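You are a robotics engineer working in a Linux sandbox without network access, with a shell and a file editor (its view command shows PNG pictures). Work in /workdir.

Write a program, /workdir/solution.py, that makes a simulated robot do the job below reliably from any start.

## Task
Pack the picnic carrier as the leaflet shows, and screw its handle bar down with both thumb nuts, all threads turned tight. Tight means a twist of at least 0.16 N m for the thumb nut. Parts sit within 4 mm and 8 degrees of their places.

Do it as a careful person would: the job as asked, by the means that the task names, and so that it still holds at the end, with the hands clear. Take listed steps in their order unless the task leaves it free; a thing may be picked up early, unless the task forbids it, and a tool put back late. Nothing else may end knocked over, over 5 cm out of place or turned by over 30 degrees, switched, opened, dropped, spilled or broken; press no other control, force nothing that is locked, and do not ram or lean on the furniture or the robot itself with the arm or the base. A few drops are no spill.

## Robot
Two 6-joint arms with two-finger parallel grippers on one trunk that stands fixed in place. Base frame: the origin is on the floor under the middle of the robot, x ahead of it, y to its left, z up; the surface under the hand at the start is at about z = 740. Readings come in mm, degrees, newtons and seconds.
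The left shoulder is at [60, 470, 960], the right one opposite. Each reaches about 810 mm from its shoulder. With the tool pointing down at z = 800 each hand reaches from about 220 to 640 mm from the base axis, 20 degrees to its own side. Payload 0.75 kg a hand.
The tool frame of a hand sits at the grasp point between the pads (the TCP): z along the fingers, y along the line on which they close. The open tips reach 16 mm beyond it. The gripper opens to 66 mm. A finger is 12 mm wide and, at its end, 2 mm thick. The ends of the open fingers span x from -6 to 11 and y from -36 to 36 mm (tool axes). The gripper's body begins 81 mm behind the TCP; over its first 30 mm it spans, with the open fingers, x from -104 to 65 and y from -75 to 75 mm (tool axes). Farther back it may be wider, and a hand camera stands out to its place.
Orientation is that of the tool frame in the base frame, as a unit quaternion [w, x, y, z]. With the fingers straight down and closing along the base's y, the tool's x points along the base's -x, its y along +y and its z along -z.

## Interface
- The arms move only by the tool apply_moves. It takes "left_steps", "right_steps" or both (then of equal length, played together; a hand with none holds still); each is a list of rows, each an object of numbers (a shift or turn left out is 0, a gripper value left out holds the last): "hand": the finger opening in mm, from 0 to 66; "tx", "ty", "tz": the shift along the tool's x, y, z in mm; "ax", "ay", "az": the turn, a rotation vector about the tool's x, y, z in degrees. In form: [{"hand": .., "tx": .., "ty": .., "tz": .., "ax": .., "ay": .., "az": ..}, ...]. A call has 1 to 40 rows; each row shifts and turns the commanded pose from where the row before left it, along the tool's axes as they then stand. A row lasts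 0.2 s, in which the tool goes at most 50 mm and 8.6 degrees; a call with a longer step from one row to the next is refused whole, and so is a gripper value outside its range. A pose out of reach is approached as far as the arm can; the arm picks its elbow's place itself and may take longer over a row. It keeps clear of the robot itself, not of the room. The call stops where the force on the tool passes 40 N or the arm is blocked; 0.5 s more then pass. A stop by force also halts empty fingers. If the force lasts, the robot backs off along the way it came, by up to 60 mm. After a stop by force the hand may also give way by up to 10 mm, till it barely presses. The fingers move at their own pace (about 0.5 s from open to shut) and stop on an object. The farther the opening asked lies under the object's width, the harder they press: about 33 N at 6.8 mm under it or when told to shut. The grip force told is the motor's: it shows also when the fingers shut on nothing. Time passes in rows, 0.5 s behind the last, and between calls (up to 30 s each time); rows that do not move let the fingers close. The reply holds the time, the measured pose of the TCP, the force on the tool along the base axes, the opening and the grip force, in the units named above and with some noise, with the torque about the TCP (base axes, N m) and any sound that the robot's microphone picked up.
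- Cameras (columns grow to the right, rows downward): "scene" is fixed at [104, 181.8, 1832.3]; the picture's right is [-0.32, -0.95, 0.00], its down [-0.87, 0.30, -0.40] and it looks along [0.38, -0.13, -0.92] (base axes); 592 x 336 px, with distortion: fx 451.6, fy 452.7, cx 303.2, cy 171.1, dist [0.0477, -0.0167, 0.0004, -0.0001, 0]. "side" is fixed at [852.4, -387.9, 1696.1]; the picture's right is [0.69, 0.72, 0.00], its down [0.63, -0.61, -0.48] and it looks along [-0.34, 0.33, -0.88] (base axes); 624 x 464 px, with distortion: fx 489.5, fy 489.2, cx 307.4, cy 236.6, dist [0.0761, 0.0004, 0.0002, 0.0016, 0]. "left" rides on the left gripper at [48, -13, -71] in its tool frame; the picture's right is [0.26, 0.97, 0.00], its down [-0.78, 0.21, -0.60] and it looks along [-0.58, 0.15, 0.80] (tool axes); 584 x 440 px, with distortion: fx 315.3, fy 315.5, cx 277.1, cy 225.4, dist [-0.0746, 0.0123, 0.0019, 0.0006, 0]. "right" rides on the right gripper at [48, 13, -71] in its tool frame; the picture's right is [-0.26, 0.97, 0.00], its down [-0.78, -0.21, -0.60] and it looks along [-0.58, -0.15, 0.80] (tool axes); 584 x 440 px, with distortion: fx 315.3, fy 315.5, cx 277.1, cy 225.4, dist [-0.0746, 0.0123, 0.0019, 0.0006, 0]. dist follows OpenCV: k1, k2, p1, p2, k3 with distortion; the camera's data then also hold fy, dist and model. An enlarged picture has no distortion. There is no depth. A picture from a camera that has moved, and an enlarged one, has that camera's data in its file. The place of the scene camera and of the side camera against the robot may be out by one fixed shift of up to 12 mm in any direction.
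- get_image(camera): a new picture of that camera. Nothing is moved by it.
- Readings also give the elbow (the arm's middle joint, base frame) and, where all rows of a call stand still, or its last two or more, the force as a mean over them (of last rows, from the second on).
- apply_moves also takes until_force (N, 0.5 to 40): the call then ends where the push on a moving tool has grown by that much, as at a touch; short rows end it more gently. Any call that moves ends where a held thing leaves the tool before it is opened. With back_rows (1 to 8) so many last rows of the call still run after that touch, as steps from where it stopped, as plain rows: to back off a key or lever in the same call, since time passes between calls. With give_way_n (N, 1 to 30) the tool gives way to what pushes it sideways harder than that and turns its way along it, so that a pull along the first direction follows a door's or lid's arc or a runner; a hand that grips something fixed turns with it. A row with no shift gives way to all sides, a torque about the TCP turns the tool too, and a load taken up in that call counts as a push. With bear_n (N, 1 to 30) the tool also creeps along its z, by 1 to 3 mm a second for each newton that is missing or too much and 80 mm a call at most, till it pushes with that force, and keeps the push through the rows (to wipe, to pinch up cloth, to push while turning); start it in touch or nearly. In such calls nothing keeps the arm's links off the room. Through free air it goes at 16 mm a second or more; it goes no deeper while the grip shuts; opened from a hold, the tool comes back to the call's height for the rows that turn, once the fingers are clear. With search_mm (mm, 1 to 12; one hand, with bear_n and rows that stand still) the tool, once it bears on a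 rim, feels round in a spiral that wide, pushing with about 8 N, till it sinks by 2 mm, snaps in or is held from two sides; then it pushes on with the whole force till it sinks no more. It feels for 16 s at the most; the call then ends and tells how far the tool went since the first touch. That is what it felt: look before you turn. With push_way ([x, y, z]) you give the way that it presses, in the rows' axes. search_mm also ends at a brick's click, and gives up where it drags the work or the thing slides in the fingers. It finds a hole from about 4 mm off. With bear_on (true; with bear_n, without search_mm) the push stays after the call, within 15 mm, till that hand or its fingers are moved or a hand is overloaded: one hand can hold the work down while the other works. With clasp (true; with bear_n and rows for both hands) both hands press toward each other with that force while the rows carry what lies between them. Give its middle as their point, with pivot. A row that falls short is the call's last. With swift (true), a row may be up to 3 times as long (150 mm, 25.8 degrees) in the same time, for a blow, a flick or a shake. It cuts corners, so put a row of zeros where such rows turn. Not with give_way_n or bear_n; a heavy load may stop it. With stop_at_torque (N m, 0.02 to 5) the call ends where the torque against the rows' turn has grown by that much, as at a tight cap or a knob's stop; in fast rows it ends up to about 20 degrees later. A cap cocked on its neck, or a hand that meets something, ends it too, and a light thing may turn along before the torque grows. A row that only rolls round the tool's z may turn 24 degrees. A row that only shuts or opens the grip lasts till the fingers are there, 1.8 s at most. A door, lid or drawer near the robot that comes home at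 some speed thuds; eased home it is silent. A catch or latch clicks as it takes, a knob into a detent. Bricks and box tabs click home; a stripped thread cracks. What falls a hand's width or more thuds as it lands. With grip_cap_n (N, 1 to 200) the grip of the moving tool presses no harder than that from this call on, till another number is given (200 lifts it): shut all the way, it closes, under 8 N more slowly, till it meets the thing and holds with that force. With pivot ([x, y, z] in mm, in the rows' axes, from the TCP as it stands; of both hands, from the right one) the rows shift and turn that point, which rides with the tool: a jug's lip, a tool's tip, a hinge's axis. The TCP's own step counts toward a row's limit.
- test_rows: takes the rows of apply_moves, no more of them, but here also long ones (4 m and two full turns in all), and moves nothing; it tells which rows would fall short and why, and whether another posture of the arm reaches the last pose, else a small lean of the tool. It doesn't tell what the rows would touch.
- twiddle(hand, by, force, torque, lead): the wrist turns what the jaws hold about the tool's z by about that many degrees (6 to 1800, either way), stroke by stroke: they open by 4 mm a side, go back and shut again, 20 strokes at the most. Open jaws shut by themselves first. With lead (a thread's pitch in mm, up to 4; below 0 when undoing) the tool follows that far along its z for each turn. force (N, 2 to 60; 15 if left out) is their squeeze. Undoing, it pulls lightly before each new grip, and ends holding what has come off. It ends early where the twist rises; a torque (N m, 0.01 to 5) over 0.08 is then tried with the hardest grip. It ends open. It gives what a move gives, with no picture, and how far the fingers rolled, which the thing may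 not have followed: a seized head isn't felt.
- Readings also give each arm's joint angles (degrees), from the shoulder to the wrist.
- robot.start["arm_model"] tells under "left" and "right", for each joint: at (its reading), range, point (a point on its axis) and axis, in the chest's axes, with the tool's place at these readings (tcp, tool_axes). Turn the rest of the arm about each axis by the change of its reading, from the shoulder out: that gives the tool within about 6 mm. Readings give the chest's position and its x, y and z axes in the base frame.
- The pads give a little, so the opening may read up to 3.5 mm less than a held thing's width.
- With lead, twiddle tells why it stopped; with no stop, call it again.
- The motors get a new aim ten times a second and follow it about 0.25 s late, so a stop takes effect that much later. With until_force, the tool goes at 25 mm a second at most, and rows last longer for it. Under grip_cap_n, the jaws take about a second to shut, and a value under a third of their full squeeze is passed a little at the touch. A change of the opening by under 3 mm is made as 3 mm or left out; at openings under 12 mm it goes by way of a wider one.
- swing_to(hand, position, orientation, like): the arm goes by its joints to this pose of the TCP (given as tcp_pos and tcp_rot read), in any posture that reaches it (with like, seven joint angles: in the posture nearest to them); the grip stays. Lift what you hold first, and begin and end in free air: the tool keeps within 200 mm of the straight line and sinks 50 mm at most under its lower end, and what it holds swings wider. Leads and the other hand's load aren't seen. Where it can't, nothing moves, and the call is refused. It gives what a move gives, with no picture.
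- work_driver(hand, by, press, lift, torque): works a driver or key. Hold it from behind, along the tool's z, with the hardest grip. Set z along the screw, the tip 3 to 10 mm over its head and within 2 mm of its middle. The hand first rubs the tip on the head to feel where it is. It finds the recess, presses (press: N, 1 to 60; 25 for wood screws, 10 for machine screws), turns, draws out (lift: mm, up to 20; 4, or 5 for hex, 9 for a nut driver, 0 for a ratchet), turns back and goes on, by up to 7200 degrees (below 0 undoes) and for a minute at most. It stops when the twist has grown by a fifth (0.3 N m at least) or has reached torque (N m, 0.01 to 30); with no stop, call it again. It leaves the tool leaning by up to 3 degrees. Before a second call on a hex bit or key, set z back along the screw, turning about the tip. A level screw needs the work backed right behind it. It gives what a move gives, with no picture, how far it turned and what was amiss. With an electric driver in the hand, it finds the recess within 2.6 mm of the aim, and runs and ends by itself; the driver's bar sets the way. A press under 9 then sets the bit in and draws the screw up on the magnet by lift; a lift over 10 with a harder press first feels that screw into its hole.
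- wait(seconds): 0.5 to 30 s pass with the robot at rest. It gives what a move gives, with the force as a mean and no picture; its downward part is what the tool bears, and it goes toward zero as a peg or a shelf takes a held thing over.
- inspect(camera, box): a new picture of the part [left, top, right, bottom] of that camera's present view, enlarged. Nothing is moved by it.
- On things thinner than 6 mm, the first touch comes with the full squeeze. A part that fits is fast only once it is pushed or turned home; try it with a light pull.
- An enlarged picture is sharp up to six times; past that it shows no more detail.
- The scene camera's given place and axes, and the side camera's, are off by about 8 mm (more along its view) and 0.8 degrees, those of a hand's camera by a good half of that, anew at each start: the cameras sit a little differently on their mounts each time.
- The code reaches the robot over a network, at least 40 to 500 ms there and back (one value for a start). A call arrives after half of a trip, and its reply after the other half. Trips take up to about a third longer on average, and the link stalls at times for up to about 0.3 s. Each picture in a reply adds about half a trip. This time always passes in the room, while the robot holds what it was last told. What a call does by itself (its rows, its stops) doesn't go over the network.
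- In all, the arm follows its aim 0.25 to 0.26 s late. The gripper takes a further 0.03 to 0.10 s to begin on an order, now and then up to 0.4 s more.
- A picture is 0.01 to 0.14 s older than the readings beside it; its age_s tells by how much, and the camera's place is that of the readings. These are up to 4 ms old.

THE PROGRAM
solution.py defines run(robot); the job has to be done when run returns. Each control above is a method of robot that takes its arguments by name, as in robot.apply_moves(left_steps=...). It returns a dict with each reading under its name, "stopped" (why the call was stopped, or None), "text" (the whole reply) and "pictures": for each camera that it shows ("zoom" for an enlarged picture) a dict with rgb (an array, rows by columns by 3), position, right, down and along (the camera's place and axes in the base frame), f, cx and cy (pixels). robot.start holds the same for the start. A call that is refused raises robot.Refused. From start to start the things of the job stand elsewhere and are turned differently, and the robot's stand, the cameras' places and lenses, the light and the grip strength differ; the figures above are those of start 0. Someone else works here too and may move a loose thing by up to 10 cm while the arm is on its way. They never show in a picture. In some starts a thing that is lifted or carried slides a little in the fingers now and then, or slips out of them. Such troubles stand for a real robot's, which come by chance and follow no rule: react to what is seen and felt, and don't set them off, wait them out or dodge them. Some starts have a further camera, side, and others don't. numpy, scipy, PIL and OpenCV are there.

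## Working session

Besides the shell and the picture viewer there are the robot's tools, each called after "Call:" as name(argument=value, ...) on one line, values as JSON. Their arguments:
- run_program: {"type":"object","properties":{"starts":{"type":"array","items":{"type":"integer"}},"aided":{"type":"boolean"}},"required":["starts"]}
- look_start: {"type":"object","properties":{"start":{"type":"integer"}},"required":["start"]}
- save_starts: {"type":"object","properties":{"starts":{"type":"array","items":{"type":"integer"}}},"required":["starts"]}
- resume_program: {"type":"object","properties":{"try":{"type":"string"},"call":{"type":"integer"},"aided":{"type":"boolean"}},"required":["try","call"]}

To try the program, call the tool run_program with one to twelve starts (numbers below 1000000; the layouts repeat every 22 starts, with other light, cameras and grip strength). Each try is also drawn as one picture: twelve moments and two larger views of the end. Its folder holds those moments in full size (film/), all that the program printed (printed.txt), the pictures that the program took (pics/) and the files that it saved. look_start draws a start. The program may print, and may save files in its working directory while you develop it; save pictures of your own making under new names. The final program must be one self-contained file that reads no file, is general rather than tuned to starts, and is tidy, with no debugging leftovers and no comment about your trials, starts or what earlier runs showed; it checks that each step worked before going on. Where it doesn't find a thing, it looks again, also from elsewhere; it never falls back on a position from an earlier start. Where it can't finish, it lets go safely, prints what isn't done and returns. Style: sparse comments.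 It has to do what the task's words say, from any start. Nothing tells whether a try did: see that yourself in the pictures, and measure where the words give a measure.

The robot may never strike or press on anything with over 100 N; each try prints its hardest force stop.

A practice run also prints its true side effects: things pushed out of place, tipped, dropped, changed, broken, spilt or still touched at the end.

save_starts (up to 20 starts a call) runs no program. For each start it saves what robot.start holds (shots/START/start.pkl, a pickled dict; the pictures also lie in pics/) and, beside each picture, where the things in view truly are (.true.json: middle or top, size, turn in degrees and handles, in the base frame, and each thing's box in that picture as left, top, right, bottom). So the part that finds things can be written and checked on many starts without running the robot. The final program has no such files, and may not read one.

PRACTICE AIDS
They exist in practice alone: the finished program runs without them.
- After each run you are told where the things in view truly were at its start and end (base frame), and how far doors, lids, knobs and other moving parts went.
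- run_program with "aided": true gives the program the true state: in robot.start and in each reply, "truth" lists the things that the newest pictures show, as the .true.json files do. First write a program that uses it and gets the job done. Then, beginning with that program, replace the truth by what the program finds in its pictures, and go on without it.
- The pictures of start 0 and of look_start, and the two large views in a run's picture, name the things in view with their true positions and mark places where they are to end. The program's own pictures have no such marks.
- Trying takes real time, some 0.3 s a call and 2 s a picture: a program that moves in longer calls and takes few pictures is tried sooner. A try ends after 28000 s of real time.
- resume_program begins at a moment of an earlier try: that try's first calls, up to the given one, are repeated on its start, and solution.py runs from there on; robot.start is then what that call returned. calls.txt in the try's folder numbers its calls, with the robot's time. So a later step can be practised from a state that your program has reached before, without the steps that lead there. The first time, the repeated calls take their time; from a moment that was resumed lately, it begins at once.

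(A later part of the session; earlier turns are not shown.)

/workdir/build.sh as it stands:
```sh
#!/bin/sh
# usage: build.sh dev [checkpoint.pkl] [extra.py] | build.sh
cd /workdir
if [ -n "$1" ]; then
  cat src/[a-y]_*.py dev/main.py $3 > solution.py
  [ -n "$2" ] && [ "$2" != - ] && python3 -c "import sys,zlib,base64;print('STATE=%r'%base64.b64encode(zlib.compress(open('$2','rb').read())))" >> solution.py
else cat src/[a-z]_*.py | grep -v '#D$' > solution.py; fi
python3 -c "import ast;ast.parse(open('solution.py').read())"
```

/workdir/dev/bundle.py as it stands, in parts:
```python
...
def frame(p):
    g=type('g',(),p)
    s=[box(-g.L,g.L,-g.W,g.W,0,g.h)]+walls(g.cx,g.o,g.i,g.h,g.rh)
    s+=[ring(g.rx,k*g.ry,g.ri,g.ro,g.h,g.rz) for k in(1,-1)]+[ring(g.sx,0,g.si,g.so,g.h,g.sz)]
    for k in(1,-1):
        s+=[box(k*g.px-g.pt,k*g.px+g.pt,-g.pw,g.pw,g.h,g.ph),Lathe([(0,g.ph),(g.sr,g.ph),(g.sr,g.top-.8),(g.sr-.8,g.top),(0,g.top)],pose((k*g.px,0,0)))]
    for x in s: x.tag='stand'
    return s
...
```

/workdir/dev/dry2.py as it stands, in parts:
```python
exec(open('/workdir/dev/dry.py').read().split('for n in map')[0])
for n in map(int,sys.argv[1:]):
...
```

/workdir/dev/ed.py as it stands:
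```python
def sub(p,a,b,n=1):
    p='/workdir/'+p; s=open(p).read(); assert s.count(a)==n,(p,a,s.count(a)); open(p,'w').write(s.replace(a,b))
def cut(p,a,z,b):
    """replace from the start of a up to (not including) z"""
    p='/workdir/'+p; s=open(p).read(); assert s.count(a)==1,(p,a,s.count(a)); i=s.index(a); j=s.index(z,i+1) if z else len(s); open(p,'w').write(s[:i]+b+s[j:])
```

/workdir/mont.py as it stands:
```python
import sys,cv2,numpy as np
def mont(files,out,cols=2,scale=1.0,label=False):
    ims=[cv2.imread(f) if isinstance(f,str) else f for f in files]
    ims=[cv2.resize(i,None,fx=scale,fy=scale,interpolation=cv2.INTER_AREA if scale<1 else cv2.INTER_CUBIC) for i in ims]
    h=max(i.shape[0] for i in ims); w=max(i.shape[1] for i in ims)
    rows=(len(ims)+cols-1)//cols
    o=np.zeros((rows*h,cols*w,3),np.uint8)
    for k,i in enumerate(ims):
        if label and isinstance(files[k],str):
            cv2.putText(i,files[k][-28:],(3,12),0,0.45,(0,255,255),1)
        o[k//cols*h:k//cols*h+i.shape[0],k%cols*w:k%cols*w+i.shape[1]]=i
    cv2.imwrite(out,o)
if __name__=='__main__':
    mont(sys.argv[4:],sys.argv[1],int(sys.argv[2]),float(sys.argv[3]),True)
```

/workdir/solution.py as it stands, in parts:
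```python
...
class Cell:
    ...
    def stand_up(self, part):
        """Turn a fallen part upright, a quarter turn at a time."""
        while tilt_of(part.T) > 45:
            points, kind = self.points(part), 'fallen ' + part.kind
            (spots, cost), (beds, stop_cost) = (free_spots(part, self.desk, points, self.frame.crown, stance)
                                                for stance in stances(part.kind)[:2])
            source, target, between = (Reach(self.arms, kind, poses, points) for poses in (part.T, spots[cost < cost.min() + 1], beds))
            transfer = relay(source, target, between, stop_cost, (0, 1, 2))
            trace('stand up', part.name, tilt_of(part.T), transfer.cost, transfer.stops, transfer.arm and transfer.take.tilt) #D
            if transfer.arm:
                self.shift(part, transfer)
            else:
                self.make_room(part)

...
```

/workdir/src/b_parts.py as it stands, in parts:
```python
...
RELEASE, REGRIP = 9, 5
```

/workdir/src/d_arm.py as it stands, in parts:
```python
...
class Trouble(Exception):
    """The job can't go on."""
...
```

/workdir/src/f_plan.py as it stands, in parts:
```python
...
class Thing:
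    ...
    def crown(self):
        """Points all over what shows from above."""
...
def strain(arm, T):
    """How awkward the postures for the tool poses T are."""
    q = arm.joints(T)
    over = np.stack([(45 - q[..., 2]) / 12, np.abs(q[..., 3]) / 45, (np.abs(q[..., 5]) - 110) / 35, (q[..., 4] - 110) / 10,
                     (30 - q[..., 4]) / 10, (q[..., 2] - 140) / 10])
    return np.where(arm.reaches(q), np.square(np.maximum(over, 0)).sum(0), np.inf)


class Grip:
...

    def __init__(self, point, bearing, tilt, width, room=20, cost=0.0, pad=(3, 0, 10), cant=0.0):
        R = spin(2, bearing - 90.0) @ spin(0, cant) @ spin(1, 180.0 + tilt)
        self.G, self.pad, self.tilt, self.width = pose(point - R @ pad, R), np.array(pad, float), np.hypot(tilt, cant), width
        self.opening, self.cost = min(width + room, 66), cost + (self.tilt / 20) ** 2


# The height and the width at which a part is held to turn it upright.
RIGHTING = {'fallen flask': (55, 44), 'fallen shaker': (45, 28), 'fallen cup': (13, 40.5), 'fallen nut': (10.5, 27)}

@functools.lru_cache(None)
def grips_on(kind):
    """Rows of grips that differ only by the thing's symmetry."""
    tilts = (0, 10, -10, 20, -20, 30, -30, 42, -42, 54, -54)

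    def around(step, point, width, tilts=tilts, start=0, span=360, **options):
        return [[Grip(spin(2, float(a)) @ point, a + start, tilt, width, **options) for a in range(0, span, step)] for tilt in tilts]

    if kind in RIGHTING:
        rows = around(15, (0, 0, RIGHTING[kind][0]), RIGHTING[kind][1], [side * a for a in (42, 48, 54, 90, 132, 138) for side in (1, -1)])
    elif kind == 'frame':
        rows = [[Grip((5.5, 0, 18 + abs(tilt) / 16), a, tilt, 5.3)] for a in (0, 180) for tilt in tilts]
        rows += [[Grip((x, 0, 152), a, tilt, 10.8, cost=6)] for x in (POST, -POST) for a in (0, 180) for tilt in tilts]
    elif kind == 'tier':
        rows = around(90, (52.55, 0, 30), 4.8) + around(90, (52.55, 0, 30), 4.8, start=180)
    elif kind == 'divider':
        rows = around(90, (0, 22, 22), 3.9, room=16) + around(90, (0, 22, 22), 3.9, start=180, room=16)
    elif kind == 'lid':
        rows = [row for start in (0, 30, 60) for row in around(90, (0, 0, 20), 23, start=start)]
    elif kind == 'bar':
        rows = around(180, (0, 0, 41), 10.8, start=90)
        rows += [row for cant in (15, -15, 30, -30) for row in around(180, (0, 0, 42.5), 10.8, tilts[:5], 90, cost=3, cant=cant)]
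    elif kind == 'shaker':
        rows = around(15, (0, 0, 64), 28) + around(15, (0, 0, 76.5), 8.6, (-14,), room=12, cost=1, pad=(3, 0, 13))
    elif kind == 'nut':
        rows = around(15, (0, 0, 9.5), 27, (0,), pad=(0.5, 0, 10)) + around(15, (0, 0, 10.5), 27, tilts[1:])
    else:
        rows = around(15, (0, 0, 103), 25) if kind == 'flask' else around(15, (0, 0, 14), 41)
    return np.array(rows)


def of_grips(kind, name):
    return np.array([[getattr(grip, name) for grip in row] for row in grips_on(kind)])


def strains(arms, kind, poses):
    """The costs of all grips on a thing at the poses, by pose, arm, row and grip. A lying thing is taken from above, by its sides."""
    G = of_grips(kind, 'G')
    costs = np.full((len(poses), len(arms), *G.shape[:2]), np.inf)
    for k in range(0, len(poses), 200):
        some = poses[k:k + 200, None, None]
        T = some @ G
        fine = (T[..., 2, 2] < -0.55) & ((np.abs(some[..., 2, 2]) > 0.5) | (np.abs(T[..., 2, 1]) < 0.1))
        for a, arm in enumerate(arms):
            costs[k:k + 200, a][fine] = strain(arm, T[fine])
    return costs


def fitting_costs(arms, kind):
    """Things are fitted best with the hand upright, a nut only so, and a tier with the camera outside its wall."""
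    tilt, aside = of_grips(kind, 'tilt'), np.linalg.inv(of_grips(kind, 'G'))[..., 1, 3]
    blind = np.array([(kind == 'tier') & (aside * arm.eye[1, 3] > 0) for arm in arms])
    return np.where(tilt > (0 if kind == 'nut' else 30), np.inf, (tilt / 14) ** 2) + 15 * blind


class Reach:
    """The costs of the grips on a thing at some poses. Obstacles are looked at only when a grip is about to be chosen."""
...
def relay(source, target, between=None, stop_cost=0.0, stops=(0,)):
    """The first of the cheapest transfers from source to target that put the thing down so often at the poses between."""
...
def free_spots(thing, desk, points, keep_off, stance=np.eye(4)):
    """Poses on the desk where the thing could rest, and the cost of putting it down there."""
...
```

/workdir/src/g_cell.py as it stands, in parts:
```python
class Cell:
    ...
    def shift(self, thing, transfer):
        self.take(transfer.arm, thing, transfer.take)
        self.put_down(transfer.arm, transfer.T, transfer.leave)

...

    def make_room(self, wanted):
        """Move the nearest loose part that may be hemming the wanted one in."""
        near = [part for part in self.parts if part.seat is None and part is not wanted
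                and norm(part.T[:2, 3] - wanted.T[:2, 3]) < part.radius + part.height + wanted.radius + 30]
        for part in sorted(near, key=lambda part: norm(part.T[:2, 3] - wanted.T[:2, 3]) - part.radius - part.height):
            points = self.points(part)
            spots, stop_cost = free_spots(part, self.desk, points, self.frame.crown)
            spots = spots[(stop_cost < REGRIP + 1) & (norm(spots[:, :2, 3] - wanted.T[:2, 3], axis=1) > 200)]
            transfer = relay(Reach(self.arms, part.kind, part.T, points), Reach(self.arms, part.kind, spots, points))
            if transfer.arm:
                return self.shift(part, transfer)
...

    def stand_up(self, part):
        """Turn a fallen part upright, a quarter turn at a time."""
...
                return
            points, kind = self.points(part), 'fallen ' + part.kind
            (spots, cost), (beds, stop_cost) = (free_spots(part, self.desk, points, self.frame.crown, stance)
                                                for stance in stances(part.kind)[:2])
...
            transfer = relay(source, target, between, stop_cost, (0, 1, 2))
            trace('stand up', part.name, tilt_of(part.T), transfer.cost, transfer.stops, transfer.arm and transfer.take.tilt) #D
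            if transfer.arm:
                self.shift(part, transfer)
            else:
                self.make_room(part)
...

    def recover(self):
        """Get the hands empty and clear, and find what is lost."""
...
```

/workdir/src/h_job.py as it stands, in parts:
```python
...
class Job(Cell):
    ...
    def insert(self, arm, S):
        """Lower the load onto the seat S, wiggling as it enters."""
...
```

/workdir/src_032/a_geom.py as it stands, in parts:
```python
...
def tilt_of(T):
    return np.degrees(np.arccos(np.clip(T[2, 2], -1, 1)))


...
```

```bash
cd /workdir && pkill -f dry2.py; cat > /tmp/e.py <<'E'
import sys; sys.path.insert(0,'/workdir/dev')
from ed import *
sub('src/g_cell.py','''        while tilt_of(part.T) > 45:
            points, kind''','''        for _ in range(6):
            if tilt_of(part.T) < 45:
                return
            points, kind''')
sub('src/g_cell.py','''                self.make_room(part)

''','''                self.make_room(part)
        raise Trouble(f'the {part.name} can not be stood up')

''')
E
python3 /tmp/e.py; grep -n "def stand_up" -A22 src/g_cell.py
(timeout 280 python3 dev/dry2.py 3 5 > /tmp/a.txt 2>&1 & timeout 280 python3 dev/dry2.py 13 18 > /tmp/b.txt 2>&1; wait); cat /tmp/a.txt /tmp/b.txt | cut -c1-220
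```

```text
326:    def stand_up(self, part):
327-        """Turn a fallen part upright, a quarter turn at a time."""
328-        for _ in range(6):
329-            if tilt_of(part.T) < 45:
330-                return
331-            points, kind = self.points(part), 'fallen ' + part.kind
332-            (spots, cost), (beds, stop_cost) = (free_spots(part, self.desk, points, self.frame.crown, stance)
333-                                                for stance in stances(part.kind)[:2])
334-            source, target, between = (Reach(self.arms, kind, poses, points) for poses in (part.T, spots[cost < cost.min(initial=np.inf) + 1.5], beds))
335-            transfer = relay(source, target, between, stop_cost, (0, 1, 2))
336-            trace('stand up', part.name, tilt_of(part.T), transfer.cost, transfer.stops, transfer.arm and transfer.take.tilt) #D
337-            if transfer.arm:
338-                self.shift(part, transfer)
339-            else:
340-                self.make_room(part)
341-        raise Trouble(f'the {part.name} can not be stood up')
342-
343-    def recover(self):
344-        """Get the hands empty and clear, and find what is lost."""
345-        for arm in self.arms:
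346-            if arm.parked:
347-                continue
348-            if arm.load and arm.load is not self.frame:
3 flask 1 [ 322. -282.] -72 0s flask:r42.0(3+3)v
3 flask 1 [ 505. -353.] 156 1s cup:r10.0(0+1)v flask:r54.0(3+0)v
3 flask 1 [ 332. -204.] -174 1s flask:r90.0(1+0)v flask:r42.0(1+0)v
3 shaker 1 [ 449. -107.] -94 1s shake:r90.0(0+1)v shake:r42.0(1+0)v
3 shaker 1 [ 644. -258.] -127 0s shake:r42.0(3+0)v
3 shaker 1 [ 548. -254.] 1 1s shake:r90.0(1+0)v shake:r42.0(1+0)v
3 cup 1 [ 650. -251.] 113 2s bar:r25.0(0+0)v bar:r30.0(0+0)v bar:r30.0(0+0)v bar:r30.0(0+0)v bar:r30.0(0+0)v bar:r30.0(0+0)v TROUBLE the cup can not be stood up
3 cup 1 [ 620. -107.] 170 0s TROUBLE no grip takes the cup where it is
3 cup 1 [ 635. -296.] -133 1s cup:r90.0(0+0)v cup:r42.0(2+0)v
3 cup 2 [400. -29.] -100 1s cup:l132.0(2+0)v cup:l42.0(1+0)v
3 cup 2 [ 604. -203.] 173 1s cup:r132.0(2+0)v cup:r42.0(1+0)v
3 cup 2 [344. -51.] 105 1s cup:r132.0(1+0)v cup:r42.0(1+0)v
3 nut 1 [ 612. -262.] -158 1s nut:r54.0(5+0)v nut:r42.0(1+0)v
3 nut 1 [438. -94.] 71 1s nut:r90.0(2+1)v nut:r42.0(1+0)v
3 nut 1 [357. -27.] -89 1s nut:r90.0(0+0)v nut:r42.0(1+0)v
3 nut 2 [ 605. -316.] -13 1s shake:r0.0(0+0)v TROUBLE no grip takes the nut where it is
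3 nut 2 [521. -97.] -11 1s nut:r10.0(0+0)v flask:r0.0(0+0)v TROUBLE no grip takes the nut where it is
3 nut 2 [ 400. -154.] -54 1s flask:r0.0(0+0)v flask:r0.0(0+0)v TROUBLE no grip takes the nut where it is
5 flask 1 [ 396. -373.] 138 0s flask:r42.0(4+0)v
5 flask 1 [660. -74.] 84 1s cup:r30.0(1+0)v TROUBLE no grip takes the flask where it is
5 flask 1 [621.  36.] 7 0s TROUBLE no grip takes the flask where it is
5 shaker 1 [ 452. -298.] 117 1s flask:r0.0(0+0)v shake:r132.0(2+0)v shake:r42.0(3+0)v
5 shaker 1 [ 588. -242.] 54 3s flask:r0.0(0+0)v bar:r30.0(4+0)v flask:r10.0(0+0)v nut:r10.0(2+3)v shake:r132.0(2+0)v shake:r42.0(1+0)v TROUBLE the shaker can not be stood up
5 shaker 1 [ 548. -176.] -72 1s flask:r10.0(0+0)v shake:r90.0(0+7)v shake:r42.0(3+0)v
5 cup 1 [ 377. -240.] -72 1s cup:r42.0(3+7)v
5 cup 1 [295.  67.] 31 1s cup:l90.0(0+0)v cup:l42.0(1+0)v
5 cup 1 [ 543. -168.] 80 2s flask:r10.0(0+0)v flask:r0.0(0+0)v cup:r132.0(1+1)v cup:l42.0(4+0)v
5 cup 2 [ 527. -346.] -111 1s bar:r0.0(0+0)v cup:r132.0(1+0)v cup:r42.0(2+0)v
5 cup 2 [ 525. -212.] -73 2s flask:r10.0(0+0)v flask:r0.0(0+0)v cup:r132.0(1+0)v cup:r42.0(3+0)v
5 cup 2 [638.  96.] -99 1s cup:l132.0(2+0)v cup:l42.0(1+0)v
5 nut 1 [ 589. -324.] -103 2s nut:r54.0(1+7)v nut:l42.0(2+0)v
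5 nut 1 [ 595. -321.] 146 2s bar:r0.0(0+0)v flask:r0.0(0+0)v nut:r48.0(2+0)v nut:r42.0(1+0)v
5 nut 1 [317.  29.] -62 3s nut:l90.0(0+0)v nut:l42.0(1+0)v
5 nut 2 [ 342. -136.] 93 1s shake:r0.0(0+0)v flask:r10.0(0+0)v TROUBLE no grip takes the nut where it is
5 nut 2 [ 610. -261.] 161 3s flask:r0.0(0+0)v bar:r0.0(0+0)v flask:r10.0(0+0)v bar:r0.0(0+0)v bar:r0.0(0+0)v bar:r0.0(0+0)v TROUBLE the nut can not be stood up
5 nut 2 [ 311. -399.] 70 0s TROUBLE no grip takes the nut where it is
13 flask 1 [610.  28.] -68 0s TROUBLE no grip takes the flask where it is
13 flask 1 [ 591. -151.] 89 1s flask:r132.0(2+0)v flask:r42.0(1+0)v
13 flask 1 [563.  96.] 11 0s TROUBLE no grip takes the flask where it is
13 shaker 1 [512.  84.] 42 0s TROUBLE no grip takes the shaker where it is
13 shaker 1 [ 373. -125.] -100 1s flask:r0.0(0+0)v cup:r0.0(0+7)v shake:r54.0(4+0)v
13 shaker 1 [ 495. -126.] 19 1s flask:r30.0(0+0)v TROUBLE no grip takes the shaker where it is
13 cup 1 [ 564. -240.] 27 1s cup:r132.0(4+0)v cup:r42.0(1+0)v
13 cup 1 [645. -70.] 164 1s flask:r30.0(0+0)v TROUBLE no grip takes the cup where it is
13 cup 1 [ 561. -161.] 45 1s cup:r132.0(2+0)v cup:r42.0(1+0)v
13 cup 2 [ 614. -214.] 96 1s cup:r132.0(2+0)v cup:r42.0(1+0)v
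13 cup 2 [ 497. -181.] 1 1s cup:r132.0(1+0)v cup:r42.0(1+0)v
13 cup 2 [ 445. -200.] -13 1s cup:r132.0(1+0)v cup:r42.0(1+0)v
13 nut 1 [ 512. -306.] -75 0s nut:r48.0(1+1)v
13 nut 1 [ 350. -240.] -120 1s nut:r132.0(0+7)v nut:r42.0(1+0)v
13 nut 1 [ 447. -170.] 109 1s nut:r90.0(0+0)v nut:r42.0(1+0)v
13 nut 2 [ 597. -359.] -161 2s bar:r0.0(0+0)v cup:r20.0(0+0)v bar:r0.0(0+0)v bar:r0.0(0+0)v bar:r0.0(0+0)v bar:r0.0(0+0)v TROUBLE the nut can not be stood up
13 nut 2 [ 421. -201.] -4 1s flask:r0.0(0+0)v cup:r0.0(0+0)v TROUBLE no grip takes the nut where it is
13 nut 2 [ 589. -147.] -177 1s flask:r30.0(0+0)v TROUBLE no grip takes the nut where it is
18 flask 1 [626.  44.] -19 0s TROUBLE no grip takes the flask where it is
18 flask 1 [ 631. -335.] 135 1s shake:r10.0(0+0)v flask:r54.0(1+7)v
18 flask 1 [ 613. -235.] -135 0s flask:r54.0(3+0)v
18 shaker 1 [ 604. -340.] 62 1s shake:r90.0(3+0)v shake:r42.0(2+0)v
18 shaker 1 [ 559. -337.] 6 1s shake:r90.0(0+0)v shake:r42.0(2+0)v
18 shaker 1 [ 361. -203.] -107 1s shake:r90.0(0+0)v shake:r42.0(2+0)v
18 cup 1 [ 549. -293.] 81 1s cup:r90.0(0+0)v cup:r42.0(2+0)v
18 cup 1 [ 309. -389.] 49 1s cup:r54.0(0+7)v cup:r42.0(2+0)v
18 cup 1 [ 568. -230.] 125 1s cup:r90.0(0+7)v cup:r42.0(2+0)v
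18 cup 2 [ 418. -280.] -21 1s cup:r132.0(2+0)v cup:r42.0(3+0)v
18 cup 2 [ 531. -113.] 147 1s flask:r0.0(0+0)v cup:r132.0(2+0)v cup:r42.0(2+0)v
18 cup 2 [ 548. -134.] -89 1s flask:r0.0(0+0)v cup:r132.0(1+0)v cup:r42.0(2+0)v
18 nut 1 [562. -91.] 175 1s flask:r0.0(0+0)v cup:r30.0(1+0)v cup:r0.0(0+0)v TROUBLE no grip takes the nut where it is
18 nut 1 [ 348. -274.] -118 1s nut:r90.0(0+0)v nut:r42.0(2+0)v
18 nut 1 [ 544. -104.] -121 1s flask:r0.0(0+0)v cup:r0.0(0+0)v nut:r42.0(5+0)v
18 nut 2 [ 632. -364.] -176 2s bar:r0.0(0+0)v shake:r10.0(0+0)v bar:r0.0(0+0)v bar:r0.0(0+0)v bar:r0.0(0+0)v bar:r0.0(0+0)v TROUBLE the nut can not be stood up
18 nut 2 [ 308. -380.] 94 1s bar:r0.0(0+0)v TROUBLE no grip takes the nut where it is
18 nut 2 [ 530. -232.] -7 1s flask:r0.0(0+0)v shake:r10.0(0+0)v TROUBLE no grip takes the nut where it is
```

```bash
cd /workdir && cat > /tmp/e.py <<'E'
import sys; sys.path.insert(0,'/workdir/dev')
from ed import *
f='src/f_plan.py'
cut(f,"        rows = around(15, (0, 0, RIGHTING","    elif kind == 'frame'","""        width, *heights = RIGHTING[kind]
        rows = [row for tilt in (42, 48, 54, 70, 90, 110, 132, 138)
                for row in around(15, (0, 0, heights[tilt > 90]), width, (tilt, -tilt), pad=(3, 0, 12), ease=3)]
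""")
cut(f,"# The height and the width at which","@functools.lru_cache(None)\ndef grips_on","""# To turn a part upright: its width, and where along its axis it is held from its top's side and from its foot's.
RIGHTING = {'fallen flask': (44, 55, 45), 'fallen shaker': (28, 45, 30), 'fallen cup': (40.5, 13, 10), 'fallen nut': (27, 10, 7.3)}


""")
sub(f,"pad=(3, 0, 10), cant=0.0):","pad=(3, 0, 10), cant=0.0, ease=1):")
sub(f,"cost + (self.tilt / 20) ** 2","cost + (self.tilt / 20 / ease) ** 2")
cut(f,"def strains(","def fitting_costs",'''def strains(arms, kind, poses):
    """The costs of all grips on a thing at the poses, by pose, arm, row and grip. A lying thing is best taken by its sides."""
    G = of_grips(kind, 'G')
    costs = np.full((len(poses), len(arms), *G.shape[:2]), np.inf)
    for k in range(0, len(poses), 200):
        some = poses[k:k + 200, None, None]
        T = some @ G
        cant = np.abs(T[..., 2, 1]) * (np.abs(some[..., 2, 2]) < 0.5)
        fine = (T[..., 2, 2] < -0.55) & (cant < 0.55)
        for a, arm in enumerate(arms):
            costs[k:k + 200, a][fine] = strain(arm, T[fine]) + 40 * cant[fine] ** 2
    return costs


''')
g='src/g_cell.py'
cut(g,"    def make_room","    def stand_up",'''    def make_room(self, wanted):
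        """Move the nearest loose part that may be hemming the wanted one in."""
        tree = cKDTree(wanted.crown[:, :2])
        gaps = {part: tree.query(part.crown[:, :2])[0].min() - part.height for part in self.parts if part.seat is None}
        for part in sorted((part for part in gaps if part is not wanted and gaps[part] < 30), key=gaps.get):
            points = self.points(part)
            spots, stop_cost = free_spots(part, self.desk, points, self.frame.crown)
            spots = spots[(stop_cost < REGRIP + 2) & (tree.query(spots[:, :2, 3])[0] > part.radius + part.height + 45)]
            transfer = relay(Reach(self.arms, part.kind, part.T, points), Reach(self.arms, part.kind, spots, points))
            if transfer.arm:
                return self.shift(part, transfer)
        raise Trouble(f'no grip takes the {wanted.name} where it is')

''')
sub(g,"for _ in range(6):\n            if tilt_of","for _ in range(8):\n            if tilt_of")
E
python3 /tmp/e.py
(timeout 400 python3 dev/dry2.py 3 5 > /tmp/a.txt 2>&1 & timeout 400 python3 dev/dry2.py 13 18 > /tmp/b.txt 2>&1; wait); cat /tmp/a.txt /tmp/b.txt | cut -c1-220
```

```text
3 flask 1 [ 322. -282.] -72 0s flask:r42.0(3+1)v
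3 flask 1 [ 505. -353.] 156 1s flask:r90.0(0+1)v flask:r54.0(1+0)v
3 flask 1 [ 332. -204.] -174 1s flask:r90.0(1+0)v flask:r54.0(1+0)v
3 shaker 1 [ 449. -107.] -94 1s shake:r90.0(0+0)v shake:r54.0(1+0)v
3 shaker 1 [ 644. -258.] -127 0s shake:r54.0(1+0)v
3 shaker 1 [ 548. -254.] 1 1s shake:r90.0(1+0)v shake:r54.0(1+0)v
3 cup 1 [ 650. -251.] 113 1s cup:r90.0(0+0)v cup:r42.0(2+0)v
3 cup 1 [ 620. -107.] 170 1s TROUBLE no grip takes the cup where it is
3 cup 1 [ 635. -296.] -133 1s cup:r90.0(0+0)v cup:r42.0(2+0)v
3 cup 2 [400. -29.] -100 1s cup:l132.0(2+0)v cup:l42.0(1+0)v
3 cup 2 [ 604. -203.] 173 1s cup:r138.0(1+0)v cup:r42.0(2+0)v
3 cup 2 [344. -51.] 105 1s cup:l132.0(2+0)v cup:l42.0(1+0)v
3 nut 1 [ 612. -262.] -158 1s nut:r70.0(0+0)v nut:r42.0(1+0)v
3 nut 1 [438. -94.] 71 1s nut:r90.0(2+0)v nut:r42.0(1+0)v
3 nut 1 [357. -27.] -89 1s nut:r70.0(0+0)v nut:r42.0(1+0)v
3 nut 2 [ 605. -316.] -13 1s nut:r132.0(1+0)v nut:r42.0(1+0)v
3 nut 2 [521. -97.] -11 1s nut:r132.0(2+0)v nut:r42.0(1+0)v
3 nut 2 [ 400. -154.] -54 2s nut:r132.0(1+3)v nut:r42.0(1+0)v
5 flask 1 [ 396. -373.] 138 0s flask:r54.0(3+0)v
5 flask 1 [660. -74.] 84 1s cup:r30.0(1+0)v TROUBLE no grip takes the flask where it is
5 flask 1 [621.  36.] 7 0s TROUBLE no grip takes the flask where it is
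5 shaker 1 [ 452. -298.] 117 1s shake:r90.0(1+0)v shake:l54.0(0+0)v
5 shaker 1 [ 588. -242.] 54 1s flask:r0.0(0+0)v shake:r110.0(1+7)v shake:l54.0(0+0)v
5 shaker 1 [ 548. -176.] -72 1s flask:r0.0(0+0)v shake:r54.0(1+1)v
5 cup 1 [ 377. -240.] -72 1s cup:r42.0(3+1)v
5 cup 1 [295.  67.] 31 1s cup:l90.0(0+0)v cup:l42.0(1+0)v
5 cup 1 [ 543. -168.] 80 4s flask:r10.0(0+0)v cup:r110.0(2+3)v cup:r42.0(2+0)v
5 cup 2 [ 527. -346.] -111 3s flask:r0.0(0+0)v cup:r132.0(1+0)v cup:r42.0(3+0)v
5 cup 2 [ 525. -212.] -73 5s flask:r10.0(0+0)v flask:r0.0(0+0)v cup:r138.0(1+0)v cup:l42.0(3+0)v
5 cup 2 [638.  96.] -99 1s cup:l138.0(1+0)v cup:l42.0(1+0)v
5 nut 1 [ 589. -324.] -103 2s nut:r70.0(0+0)v nut:l42.0(1+0)v
5 nut 1 [ 595. -321.] 146 5s flask:r0.0(0+0)v nut:r90.0(0+0)v nut:r48.0(0+0)v
5 nut 1 [317.  29.] -62 5s nut:l90.0(0+0)v nut:l42.0(1+0)v
5 nut 2 [ 342. -136.] 93 18s shake:r0.0(0+0)v nut:r132.0(4+0)v nut:r42.0(2+0)v
5 nut 2 [ 610. -261.] 161 5s flask:r0.0(0+0)v nut:r132.0(3+0)v nut:l42.0(3+0)v
5 nut 2 [ 311. -399.] 70 4s TROUBLE no grip takes the nut where it is
13 flask 1 [610.  28.] -68 0s TROUBLE no grip takes the flask where it is
13 flask 1 [ 591. -151.] 89 1s flask:r110.0(0+0)v flask:r54.0(1+0)v
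13 flask 1 [563.  96.] 11 1s flask:l110.0(0+0)v flask:l54.0(1+0)v
13 shaker 1 [512.  84.] 42 1s shake:l70.0(1+0)v shake:l54.0(1+0)v
13 shaker 1 [ 373. -125.] -100 2s flask:r0.0(0+0)v cup:r0.0(0+7)v shake:r54.0(4+0)v
13 shaker 1 [ 495. -126.] 19 1s shake:r110.0(0+0)v shake:r54.0(1+0)v
13 cup 1 [ 564. -240.] 27 2s cup:r110.0(0+0)v cup:r42.0(1+0)v
13 cup 1 [645. -70.] 164 1s flask:r30.0(0+0)v TROUBLE no grip takes the cup where it is
13 cup 1 [ 561. -161.] 45 2s cup:r110.0(0+0)v cup:r42.0(1+0)v
13 cup 2 [ 614. -214.] 96 2s cup:r132.0(2+0)v cup:r42.0(1+0)v
13 cup 2 [ 497. -181.] 1 1s cup:r132.0(1+0)v cup:r42.0(1+0)v
13 cup 2 [ 445. -200.] -13 2s cup:r138.0(0+0)v cup:r42.0(1+0)v
13 nut 1 [ 512. -306.] -75 1s nut:r48.0(1+1)v
13 nut 1 [ 350. -240.] -120 1s nut:r132.0(0+1)v nut:r42.0(1+0)v
13 nut 1 [ 447. -170.] 109 1s nut:r90.0(0+0)v nut:r42.0(1+0)v
13 nut 2 [ 597. -359.] -161 2s nut:r132.0(4+1)v nut:r42.0(1+0)v
13 nut 2 [ 421. -201.] -4 1s nut:r132.0(1+0)v nut:r42.0(1+0)v
13 nut 2 [ 589. -147.] -177 1s nut:r132.0(3+0)v nut:r42.0(1+0)v
18 flask 1 [626.  44.] -19 0s TROUBLE no grip takes the flask where it is
18 flask 1 [ 631. -335.] 135 1s shake:r10.0(0+0)v flask:r70.0(0+0)v flask:r54.0(1+0)v
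18 flask 1 [ 613. -235.] -135 0s flask:r54.0(3+0)v
18 shaker 1 [ 604. -340.] 62 1s shake:r110.0(0+0)v shake:l48.0(1+0)v
18 shaker 1 [ 559. -337.] 6 1s shake:r90.0(0+0)v shake:l48.0(1+0)v
18 shaker 1 [ 361. -203.] -107 0s shake:r54.0(3+0)v
18 cup 1 [ 549. -293.] 81 2s cup:r90.0(0+0)v cup:r42.0(2+0)v
18 cup 1 [ 309. -389.] 49 2s cup:r70.0(0+0)v cup:r42.0(2+0)v
18 cup 1 [ 568. -230.] 125 2s cup:r90.0(0+1)v cup:r42.0(2+0)v
18 cup 2 [ 418. -280.] -21 2s cup:r132.0(2+0)v cup:r42.0(3+0)v
18 cup 2 [ 531. -113.] 147 2s flask:r0.0(0+0)v cup:r132.0(2+0)v cup:r42.0(1+0)v
18 cup 2 [ 548. -134.] -89 2s flask:r0.0(0+0)v cup:r132.0(1+0)v cup:r42.0(1+0)v
18 nut 1 [562. -91.] 175 2s nut:r70.0(0+0)v nut:r48.0(0+0)v
18 nut 1 [ 348. -274.] -118 2s nut:r90.0(0+0)v nut:r42.0(2+0)v
18 nut 1 [ 544. -104.] -121 3s flask:r0.0(0+0)v cup:r0.0(0+0)v nut:r70.0(0+0)v nut:r42.0(1+0)v
18 nut 2 [ 632. -364.] -176 2s nut:r132.0(1+0)v nut:r42.0(3+0)v
18 nut 2 [ 308. -380.] 94 9s bar:r0.0(0+0)v TROUBLE no grip takes the nut where it is
18 nut 2 [ 530. -232.] -7 2s nut:r132.0(2+1)v nut:r42.0(3+0)v
```

```bash
cd /workdir && cat > /tmp/e.py <<'E'
import sys; sys.path.insert(0,'/workdir/dev')
from ed import *
sub('src/f_plan.py',"(tilt, -tilt), pad=(3, 0, 12), ease=3)","(tilt, -tilt), room=12, pad=(3, 0, 12), ease=3)")
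E
python3 /tmp/e.py
(timeout 400 python3 dev/dry2.py 3 5 > /tmp/a.txt 2>&1 & timeout 400 python3 dev/dry2.py 13 18 > /tmp/b.txt 2>&1; wait); cat /tmp/a.txt /tmp/b.txt | grep TROUB | cut -c1-220; ./build.sh dev - dev/drop.py
```

```text
5 flask 1 [660. -74.] 84 1s cup:r30.0(1+0)v TROUBLE no grip takes the flask where it is
5 flask 1 [621.  36.] 7 0s TROUBLE no grip takes the flask where it is
5 nut 2 [ 311. -399.] 70 5s TROUBLE no grip takes the nut where it is
13 flask 1 [610.  28.] -68 0s TROUBLE no grip takes the flask where it is
13 cup 1 [645. -70.] 164 1s flask:r30.0(0+0)v TROUBLE no grip takes the cup where it is
18 flask 1 [626.  44.] -19 0s TROUBLE no grip takes the flask where it is
18 nut 2 [ 308. -380.] 94 9s bar:r0.0(0+0)v TROUBLE no grip takes the nut where it is
```

Call:
run_program(starts=[3,13], aided=true)

```text
start 3: the program ran to its end; ended at 841 s after 412 calls; force stops 0; side effects: none; picture: runs/034_start3/film.png
truly, at the start (base frame, mm): carrier frame middle [499.0, 38.0, 836.0], turned 146.0 degrees; green tier middle [624.0, 478.0, 763.0], turned -38.0 degrees; white tier middle [428.0, 435.0, 763.0], turned -133.0 degrees; pink tier middle [557.0, 278.0, 763.0], turned -95.0 degrees; cross divider middle [549.0, -266.0, 755.0], turned 99.0 degrees; tier lid middle [372.0, 271.0, 754.0], turned -172.0 degrees; sake flask middle [322.0, -172.0, 798.0], turned 1.0 degrees; sake cup middle [372.0, -297.0, 754.0], turned 139.0 degrees; sake flask middle [388.0, -205.0, 798.0], turned 78.0 degrees; sake cup middle [455.0, -372.0, 754.0], turned -2.0 degrees; spice shaker middle [604.0, -400.0, 780.0], turned 96.0 degrees; handle bar middle [700.0, -341.0, 765.0], turned 70.0 degrees; thumb nut middle [637.0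, -131.0, 748.0], turned -117.0 degrees; thumb nut middle [518.0, -130.0, 748.0], turned 90.0 degrees
truly, at the end (base frame, mm): carrier frame middle [499.0, 38.0, 836.0], turned 146.0 degrees; green tier middle [624.0, 478.0, 763.0], turned -38.0 degrees; white tier middle [428.0, 435.0, 763.0], turned -133.0 degrees; pink tier middle [557.0, 278.0, 763.0], turned -95.0 degrees; cross divider middle [549.0, -266.0, 755.0], turned 99.0 degrees; tier lid middle [372.0, 271.0, 754.0], turned -172.0 degrees; sake flask middle [373.0, -394.0, 798.0], turned -67.0 degrees; sake cup middle [372.0, -297.0, 754.0], turned 139.0 degrees; sake flask middle [494.0, -214.0, 798.0], turned 62.0 degrees; sake cup middle [345.0, -184.0, 754.0], turned 0.0 degrees; spice shaker middle [556.0, -457.0, 780.0], turned 116.0 degrees; handle bar middle [700.0, -341.0, 765.0], turned 70.0 degrees; thumb nut middle [637.0, -131.0, 748.0], turned -117.0 degrees; thumb nut middle [378.0, -64.0, 748.0], turned -75.0 degrees
FINISHED real 485
END []

start 13: the program ran to its end; ended at 449 s after 290 calls; force stops 0; side effects: none; picture: runs/034_start13/film.png
truly, at the start (base frame, mm): carrier frame middle [424.0, 7.0, 836.0], turned 175.0 degrees; green tier middle [629.0, 323.0, 763.0], turned 20.0 degrees; white tier middle [368.0, 376.0, 763.0], turned -53.0 degrees; pink tier middle [586.0, 170.0, 763.0], turned -90.0 degrees; cross divider middle [513.0, -167.0, 755.0], turned 57.0 degrees; tier lid middle [363.0, 205.0, 754.0], turned -126.0 degrees; sake flask middle [638.0, -140.0, 798.0], turned 40.0 degrees; sake cup middle [379.0, -167.0, 754.0], turned 140.0 degrees; sake flask middle [288.0, -214.0, 798.0], turned -35.0 degrees; sake cup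 middle [669.0, -364.0, 754.0], turned 42.0 degrees; spice shaker middle [349.0, -356.0, 780.0], turned -8.0 degrees; handle bar middle [481.0, -440.0, 765.0], turned 52.0 degrees; thumb nut middle [293.0, -108.0, 748.0], turned -50.0 degrees; thumb nut middle [395.0, -286.0, 748.0], turned -146.0 degrees
truly, at the end (base frame, mm): carrier frame middle [424.0, 7.0, 836.0], turned 175.0 degrees; green tier middle [629.0, 323.0, 763.0], turned 20.0 degrees; white tier middle [368.0, 376.0, 763.0], turned -53.0 degrees; pink tier middle [586.0, 170.0, 763.0], turned -90.0 degrees; cross divider middle [513.0, -167.0, 755.0], turned 57.0 degrees; tier lid middle [363.0, 205.0, 754.0], turned -126.0 degrees; sake flask middle [638.0, -140.0, 798.0], turned 40.0 degrees; sake cup middle [379.0, -167.0, 754.0], turned 140.0 degrees; sake flask middle [307.0, -305.0, 798.0], turned -51.0 degrees; sake cup middle [341.0, -509.0, 754.0], turned 147.0 degrees; spice shaker middle [311.0, -390.0, 780.0], turned -11.0 degrees; handle bar middle [481.0, -440.0, 765.0], turned 52.0 degrees; thumb nut middle [293.0, -108.0, 748.0], turned -50.0 degrees; thumb nut middle [370.0, -330.0, 748.0], turned -151.0 degrees
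FINISHED real 280
END []
```

```bash
cd /workdir && sed -n '/surveyed/,$p' runs/034_start3/trace.txt | grep -v "searched\|register" | cut -c1-150
```

```text
===== 46 surveyed real 55
46 TIP flask 2.04 48.00 [ 434.12 -120.82  762.  ]
48 spot flask 0.48 0.56 [-0.61  0.62  0.1   0.01 -0.   -0.  ] 1.00
51   near flask 0.48 0.63 1.00 226 [ 0.2   0.45  0.29  0.04  0.01 -0.  ]
54 took flask right tilt 48.00 gap 43.20 [-0.28  0.66  0.34  0.04  0.04 -0.38] q [ 52.  70.  47.  -8. 111.  -6.]
===== 61 dropped flask real 73
73 search flask 0.25 [ 429.72 -129.86  761.82]
83 search flask 0.27 [ 429.53 -131.83  762.59]
85 search flask 0.26 [431.22 350.93 763.23]
87 search flask None None
89 search flask None None
91 search flask None None
94 search flask None None
96 search flask None None
99 search flask None None
101 search flask None None
104 search flask None None
106 search flask None None
108 search flask None None
110 search flask None None
110 stand up flask 90.00 1.87 0 54.00
113 spot flask 0.31 0.61 [-0.37  1.75  0.02  0.01  0.01  0.25] 1.00
117   near flask 0.34 0.69 0.99 139 [-0.15 -0.03  0.39  0.01  0.02 -0.09]
120 took flask right tilt 54.00 gap 43.00 [ 0.1  -0.76  0.58 -0.08 -0.25 -0.39] q [ 64.  56.  75. -44.  60. 120.]
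122   held 0.54 215 [-0.46 -0.03 -0.26 -0.07 -0.09 -0.11] gap 43.00
124   down [-0.69 -0.62  0.91 -0.31  0.24 -0.1 ]
129 spot flask 0.54 0.61 [-0.14 -0.2   0.2  -0.01 -0.04  0.02] 1.00
129 STOOD flask [ 373.2 -391.5  740. ] 0.00
129 TIP shaker 1.82 48.00 [ 434.12 -450.82  754.06]
131 spot shaker 0.31 0.62 [-0.02  3.09  0.03 -0.   -0.02  0.  ] 1.00
134   near shaker 0.29 0.58 1.00 177 [-0.16 -1.56  0.67  0.01 -0.15 -0.  ]
139 took shaker right tilt 48.00 gap 26.50 [ 0.9   0.28  0.08 -0.24 -0.2   0.12] q [  -8.   69.   50.   47.   77. -116.]
===== 146 dropped shaker real 189
158 search shaker 0.24 [ 438.39 -453.31  754.11]
168 search shaker 0.30 [ 436.16 -453.78  753.91]
170 search shaker 0.39 [ 435.78 -451.8   754.84]
170 stand up shaker 90.00 2.01 0 54.00
172 spot shaker 0.31 0.63 [-0.22  0.04  0.01  0.   -0.01  0.03] 1.00
174   near shaker 0.28 0.57 1.00 176 [ 0.21 -0.04  0.28  0.   -0.1  -0.05]
181 took shaker right tilt 54.00 gap 26.50 [-0.05 -0.43  0.96 -0.06  0.18  0.  ] q [ 2. 69. 50. -1. 97.  3.]
183   held 0.67 163 [-0.65 -0.19  0.34 -0.01  0.06  0.02] gap 26.50
185   down [ 1.33 -1.23  1.82  0.45 -0.29 -0.26]
190 spot shaker 0.33 0.50 [-0.28  0.61  0.35 -0.   -0.   -0.  ] 1.00
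190 STOOD shaker [ 556.15 -451.82  740.  ] 0.00
190 TIP cup 2.80 42.00 [ 344.12 -120.82  761.38]
192 spot cup 0.41 0.58 [-0.02  0.7  -0.04  0.   -0.    0.  ] 1.00
194   near cup 0.39 0.60 1.00 231 [-0.23 -0.08  0.29 -0.05 -0.01  0.  ]
198 took cup right tilt 42.00 gap 40.50 [ 0.14 -0.07 -0.28 -0.03  0.07 -0.04] q [ 32.  57.  79. -38.  73. -38.]
===== 205 dropped cup real 244
217 search cup 0.36 [ 373.24 -284.65  769.19]
217 stand up cup 180.00 inf None None
219 spot flask 0.44 0.64 [-0.51  0.69  0.04 -0.   -0.02 -0.01] 1.00
221   near flask 0.32 0.64 1.00 183 [ 0.19  0.51  0.35 -0.05 -0.14 -0.  ]
224 took flask right tilt 0.00 gap 24.20 [ 0.05  0.66  0.1   0.06 -0.06  0.43] q [  40.   34.   89.   -2.   57. -110.]
226   held 0.65 181 [ 0.07 -0.09 -0.4  -0.23  0.03  0.  ] gap 24.20
228   down [ 1.74  0.4   0.51 -0.12 -0.06  0.18]
233 spot flask 0.45 0.65 [-0.15 -0.05  0.11 -0.01 -0.02 -0.  ] 1.00
233 stand up cup 180.00 15.76 1 138.00
235 spot cup 0.15 0.31 [-1.46  0.06 -0.   -0.   -0.    0.  ] 0.94
235 AGAIN the cup is not where it was
247 search cup 0.33 [322.26 -83.27 768.41]
247 stand up cup 180.00 26.33 1 138.00
249 spot cup 0.11 0.22 [-4.89 -1.16 -0.02  0.    0.   -0.  ] 0.89
249 AGAIN the cup is not where it was
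261 search cup 0.21 [320.08 -89.39 740.05]
271 search cup None None
273 search cup 0.28 [325.83 -96.39 761.18]
276 search cup None None
279 search cup 0.27 [322.68 -93.69 761.64]
281 search cup None None
284 search cup 0.28 [ 371.83 -262.54  760.94]
287 search cup 0.21 [322.84 -99.6  761.18]
290 search cup None None
293 search cup None None
296 search cup None None
299 search cup None None
302 search cup None None
304 search cup None None
304 stand up cup 97.20 inf None None
307 spot flask 0.43 0.63 [-0.25 -0.11  0.07  0.   -0.02  0.  ] 0.97
310   near flask 0.43 0.68 1.00 183 [ 0.6  -0.07  0.54 -0.02 -0.12 -0.  ]
313 took flask right tilt 0.00 gap 24.20 [-0.2  -0.15  1.41 -0.02 -0.08 -0.23] q [  56.   46.   67.   -2.   67. -109.]
315   held 0.68 175 [ 0.11 -0.05 -0.14  0.27 -0.26  0.  ] gap 24.20
317   down [-1.07  0.29  0.9  -0.16  0.06  0.11]
322 spot flask 0.45 0.62 [-0.19 -0.08  0.1  -0.02 -0.02 14.86] 1.00
322 stand up cup 97.20 8.41 1 70.00
325 spot cup 0.28 0.45 [  1.05  15.2   -0.02   0.     0.   109.31] 1.00
325 AGAIN the cup stands elsewhere
326 stand up cup 97.20 9.23 1 90.00
329 spot cup 0.33 0.65 [ 0.06 -0.01  0.   -0.    0.    2.87] 1.00
332   near cup 0.26 0.52 1.00 207 [-0.14  0.29  0.24 -0.05  0.05  0.13]
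335 took cup right tilt 90.00 gap 39.20 [ 0.77 -0.51 -0.58 -0.03 -0.04 -0.01] q [57. 45. 88. -4. 39. 18.]
337   held 0.70 232 [ 1.5  -0.01 -1.24 -0.    0.74  0.26] gap 39.20
339   down [ 1.1   0.5   0.38  0.36 -0.14  0.02]
344 spot cup 0.29 0.59 [-0.82  0.37  0.05 -0.   -0.01  0.27] 1.00
344 stand up cup 97.20 1.92 0 42.00
346 spot cup 0.32 0.65 [-0.15 -0.15  0.12 -0.   -0.01  0.53] 1.01
349   near cup 0.26 0.45 1.00 261 [ 0.46 -0.13  0.48 -0.09 -0.15 -0.37]
353 took cup right tilt 42.00 gap 39.00 [1.07 0.95 0.71 0.01 0.12 0.1 ] q [  40.   73.   50.   49.   86. -128.]
355   held 0.63 264 [ 0.72  0.2  -0.55  0.89  1.07  0.8 ] gap 39.00
357   down [-0.37  0.22  0.5   0.1   0.22  0.24]
362 spot cup 0.36 0.63 [-0.06  0.05  0.07 -0.   -0.   -0.  ] 1.00
363 STOOD cup [ 343.65 -180.51  740.  ] 0.00
363 TIP nut 2.61 48.00 [ 434.12 -300.82  753.5 ]
365 spot nut 0.39 0.68 [-3.18  1.61 -0.02  0.    0.    0.  ] 1.00
367   near nut 0.43 0.55 1.01 158 [-0.65 -0.05  0.26  0.02  0.01 -0.  ]
370 took nut right tilt 48.00 gap 26.50 [ 0.48  0.64 -0.31 -0.24 -0.18 -0.14] q [ 53.  70.  55. -58.  62. 115.]
===== 377 dropped nut real 452
389 search nut 0.39 [ 441.03 -319.01  753.65]
389 stand up nut 90.00 11.74 1 90.00
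391 spot nut 0.37 0.63 [  -7.33   15.14   -0.01   -0.      0.   -101.17] 1.00
391 AGAIN the nut stands elsewhere
392 stand up nut 90.00 1.99 0 48.00
394 spot nut 0.40 0.67 [ 0.09 -0.13 -0.05  0.    0.    0.38] 1.00
396   near nut 0.31 0.63 1.00 141 [-0.25 -0.28 -0.02  0.    0.01  0.52]
400 took nut right tilt 48.00 gap 25.80 [-0.58 -1.04  0.77 -0.17  0.09  0.29] q [10. 65. 63. 24. 87. 32.]
402   held 0.64 147 [-0.7  -0.11  0.43 -0.04  0.03  0.05] gap 25.80
404   down [1.14 0.35 0.78 0.36 0.05 0.16]
409 spot nut 0.35 0.69 [0.53 0.01 0.   0.   0.   0.  ] 1.00
410 STOOD nut [376.37 -59.98 740.  ] 0.00
```

```bash
cd /workdir && sed -n '/surveyed/,$p' runs/034_start13/trace.txt | grep -v "searched\|register\|near\|held" | cut -c1-130
```

```text
===== 46 surveyed real 51
46 TIP flask 1.54 54.00 [ 610.24 -541.69  762.  ]
48 spot flask 0.42 0.49 [-0.7  -0.2   0.03  0.01  0.02  0.  ] 1.00
54 took flask right tilt 54.00 gap 42.90 [ 0.68 -0.78 -0.11  0.03  0.01 -0.16] q [ 48.  64.  63.   0. 107.   2.]
===== 61 dropped flask real 67
73 search flask 0.26 [ 609.89 -539.59  762.53]
83 search flask 0.27 [ 609.1  -538.29  761.17]
85 search flask 0.23 [377.94 279.14 762.4 ]
87 search flask 0.41 [ 608.21 -538.25  761.73]
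87 stand up flask 90.00 1.54 0 54.00
89 spot flask 0.27 0.53 [-0.32 -0.97  0.16  0.01 -0.   -0.05] 1.00
96 took flask right tilt 54.00 gap 42.90 [ 0.01 -0.68  1.27  0.1   0.24 -0.14] q [ 12.  70.  45. -38.  76. 114.]
100   down [ 0.64 -1.82  1.39 -0.41  0.2  -0.02]
105 spot flask 0.38 0.50 [-4.47 -2.37  0.08  0.01  0.01 -0.  ] 1.00
105 STOOD flask [ 306.43 -305.65  740.  ] 0.00
105 TIP shaker 1.44 54.00 [ 610.24 -421.69  754.06]
107 spot shaker 0.36 0.51 [-1.07  1.11  0.04  0.01  0.    0.02] 1.00
114 took shaker right tilt 54.00 gap 26.40 [-0.15 -0.39 -0.25 -0.16 -0.01  0.05] q [20. 60. 74.  2. 99.  3.]
===== 121 dropped shaker real 133
133 search shaker 0.36 [ 611.35 -424.87  753.85]
133 stand up shaker 90.00 1.45 0 54.00
135 spot shaker 0.22 0.44 [-1.36  3.51  0.02 -0.    0.   -0.02] 1.00
146 took shaker right tilt 54.00 gap 26.40 [ 0.3   0.37  0.48 -0.3   0.08 -0.11] q [ -11.   72.   44.   35.   75. -115.]
150   down [-1.54  0.14  1.49 -0.3   0.69 -0.1 ]
155 spot shaker 0.34 0.46 [  1.04   0.58   0.02   0.01  -0.01 165.  ] 1.00
155 STOOD shaker [ 309.74 -390.95  740.  ] 0.00
155 TIP cup 3.47 42.00 [ 610.24 -271.69  761.38]
157 spot cup 0.37 0.58 [-1.94  0.02 -0.03 -0.   -0.   -0.  ] 1.00
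162 took cup right tilt 42.00 gap 39.00 [-0.14  0.54  0.23 -0.15  0.19  0.39] q [-1. 68. 55. 51. 47. 84.]
===== 170 dropped cup real 173
182 search cup 0.36 [ 379.05 -163.31  769.11]
182 stand up cup 180.00 15.24 1 138.00
184 spot cup 0.12 0.23 [ 7.53 -6.09 -0.   -0.    0.    0.  ] 1.00
184 AGAIN the cup is not where it was
196 search cup None None
206 search cup 0.40 [ 609.72 -309.28  768.72]
206 stand up cup 180.00 13.74 1 132.00
208 spot cup 0.35 0.71 [-0.18 -0.48 -0.11 -0.01  0.    0.03] 1.00
216 took cup right tilt 132.00 gap 39.30 [-1.77  0.11 -0.91  0.13  0.12 -0.13] q [   2.   72.   49.   51.   69. -114.]
220   down [ 0.37  0.02 -0.5   0.11 -0.14  0.14]
225 spot cup 0.45 0.63 [ 1.02  0.02 -0.11 -0.    0.   -0.16] 1.00
225 stand up cup 97.20 1.89 0 42.00
227 spot cup 0.33 0.66 [ 0.1   1.82  0.16 -0.   -0.   -0.07] 1.00
232 took cup right tilt 42.00 gap 39.30 [-0.03  0.83  0.58  0.08 -0.27  0.12] q [ -19.   76.   43.   49.   87. -126.]
236   down [-0.78  0.64  0.23  0.12  0.28 -0.14]
241 spot cup 0.43 0.63 [  -0.29    0.34    0.01   -0.     -0.   -164.86] 1.00
242 STOOD cup [ 339.18 -510.81  740.  ] 0.00
242 TIP nut 1.80 42.00 [ 610.24 -541.69  753.5 ]
244 spot nut 0.51 0.55 [-1.1   0.91 -0.02 -0.   -0.   -0.  ] 1.00
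250 took nut right tilt 42.00 gap 26.10 [ 0.57  0.58 -0.84 -0.03 -0.3  -0.18] q [26. 67. 60.  5. 95.  8.]
===== 257 dropped nut real 252
269 search nut 0.51 [ 610.86 -541.4   753.36]
269 stand up nut 90.00 1.79 0 42.00
271 spot nut 0.29 0.50 [-2.45  1.   -0.03 -0.    0.    0.36] 1.00
279 took nut right tilt 42.00 gap 25.80 [ 1.73 -0.39  1.22  0.44 -0.   -0.17] q [ 11.  74.  46. -51.  77. 118.]
283   down [-0.72 -0.23  0.07 -0.06  0.21  0.02]
288 spot nut 0.43 0.49 [ -0.15   0.57  -0.02  -0.     0.   164.96] 1.00
288 STOOD nut [ 369.37 -331.35  740.  ] 0.00
```

```bash
cd /workdir && python3 mont.py /tmp/m.png 3 0.9 runs/034_start3/o0113_*spot.jpg runs/034_start3/o0172_*spot.jpg runs/034_start3/o0329_*spot.jpg runs/034_start13/o0208_*spot.jpg runs/034_start13/o0089_*spot.jpg runs/034_start3/o0394_*spot.jpg
```

```text
(no output)
```

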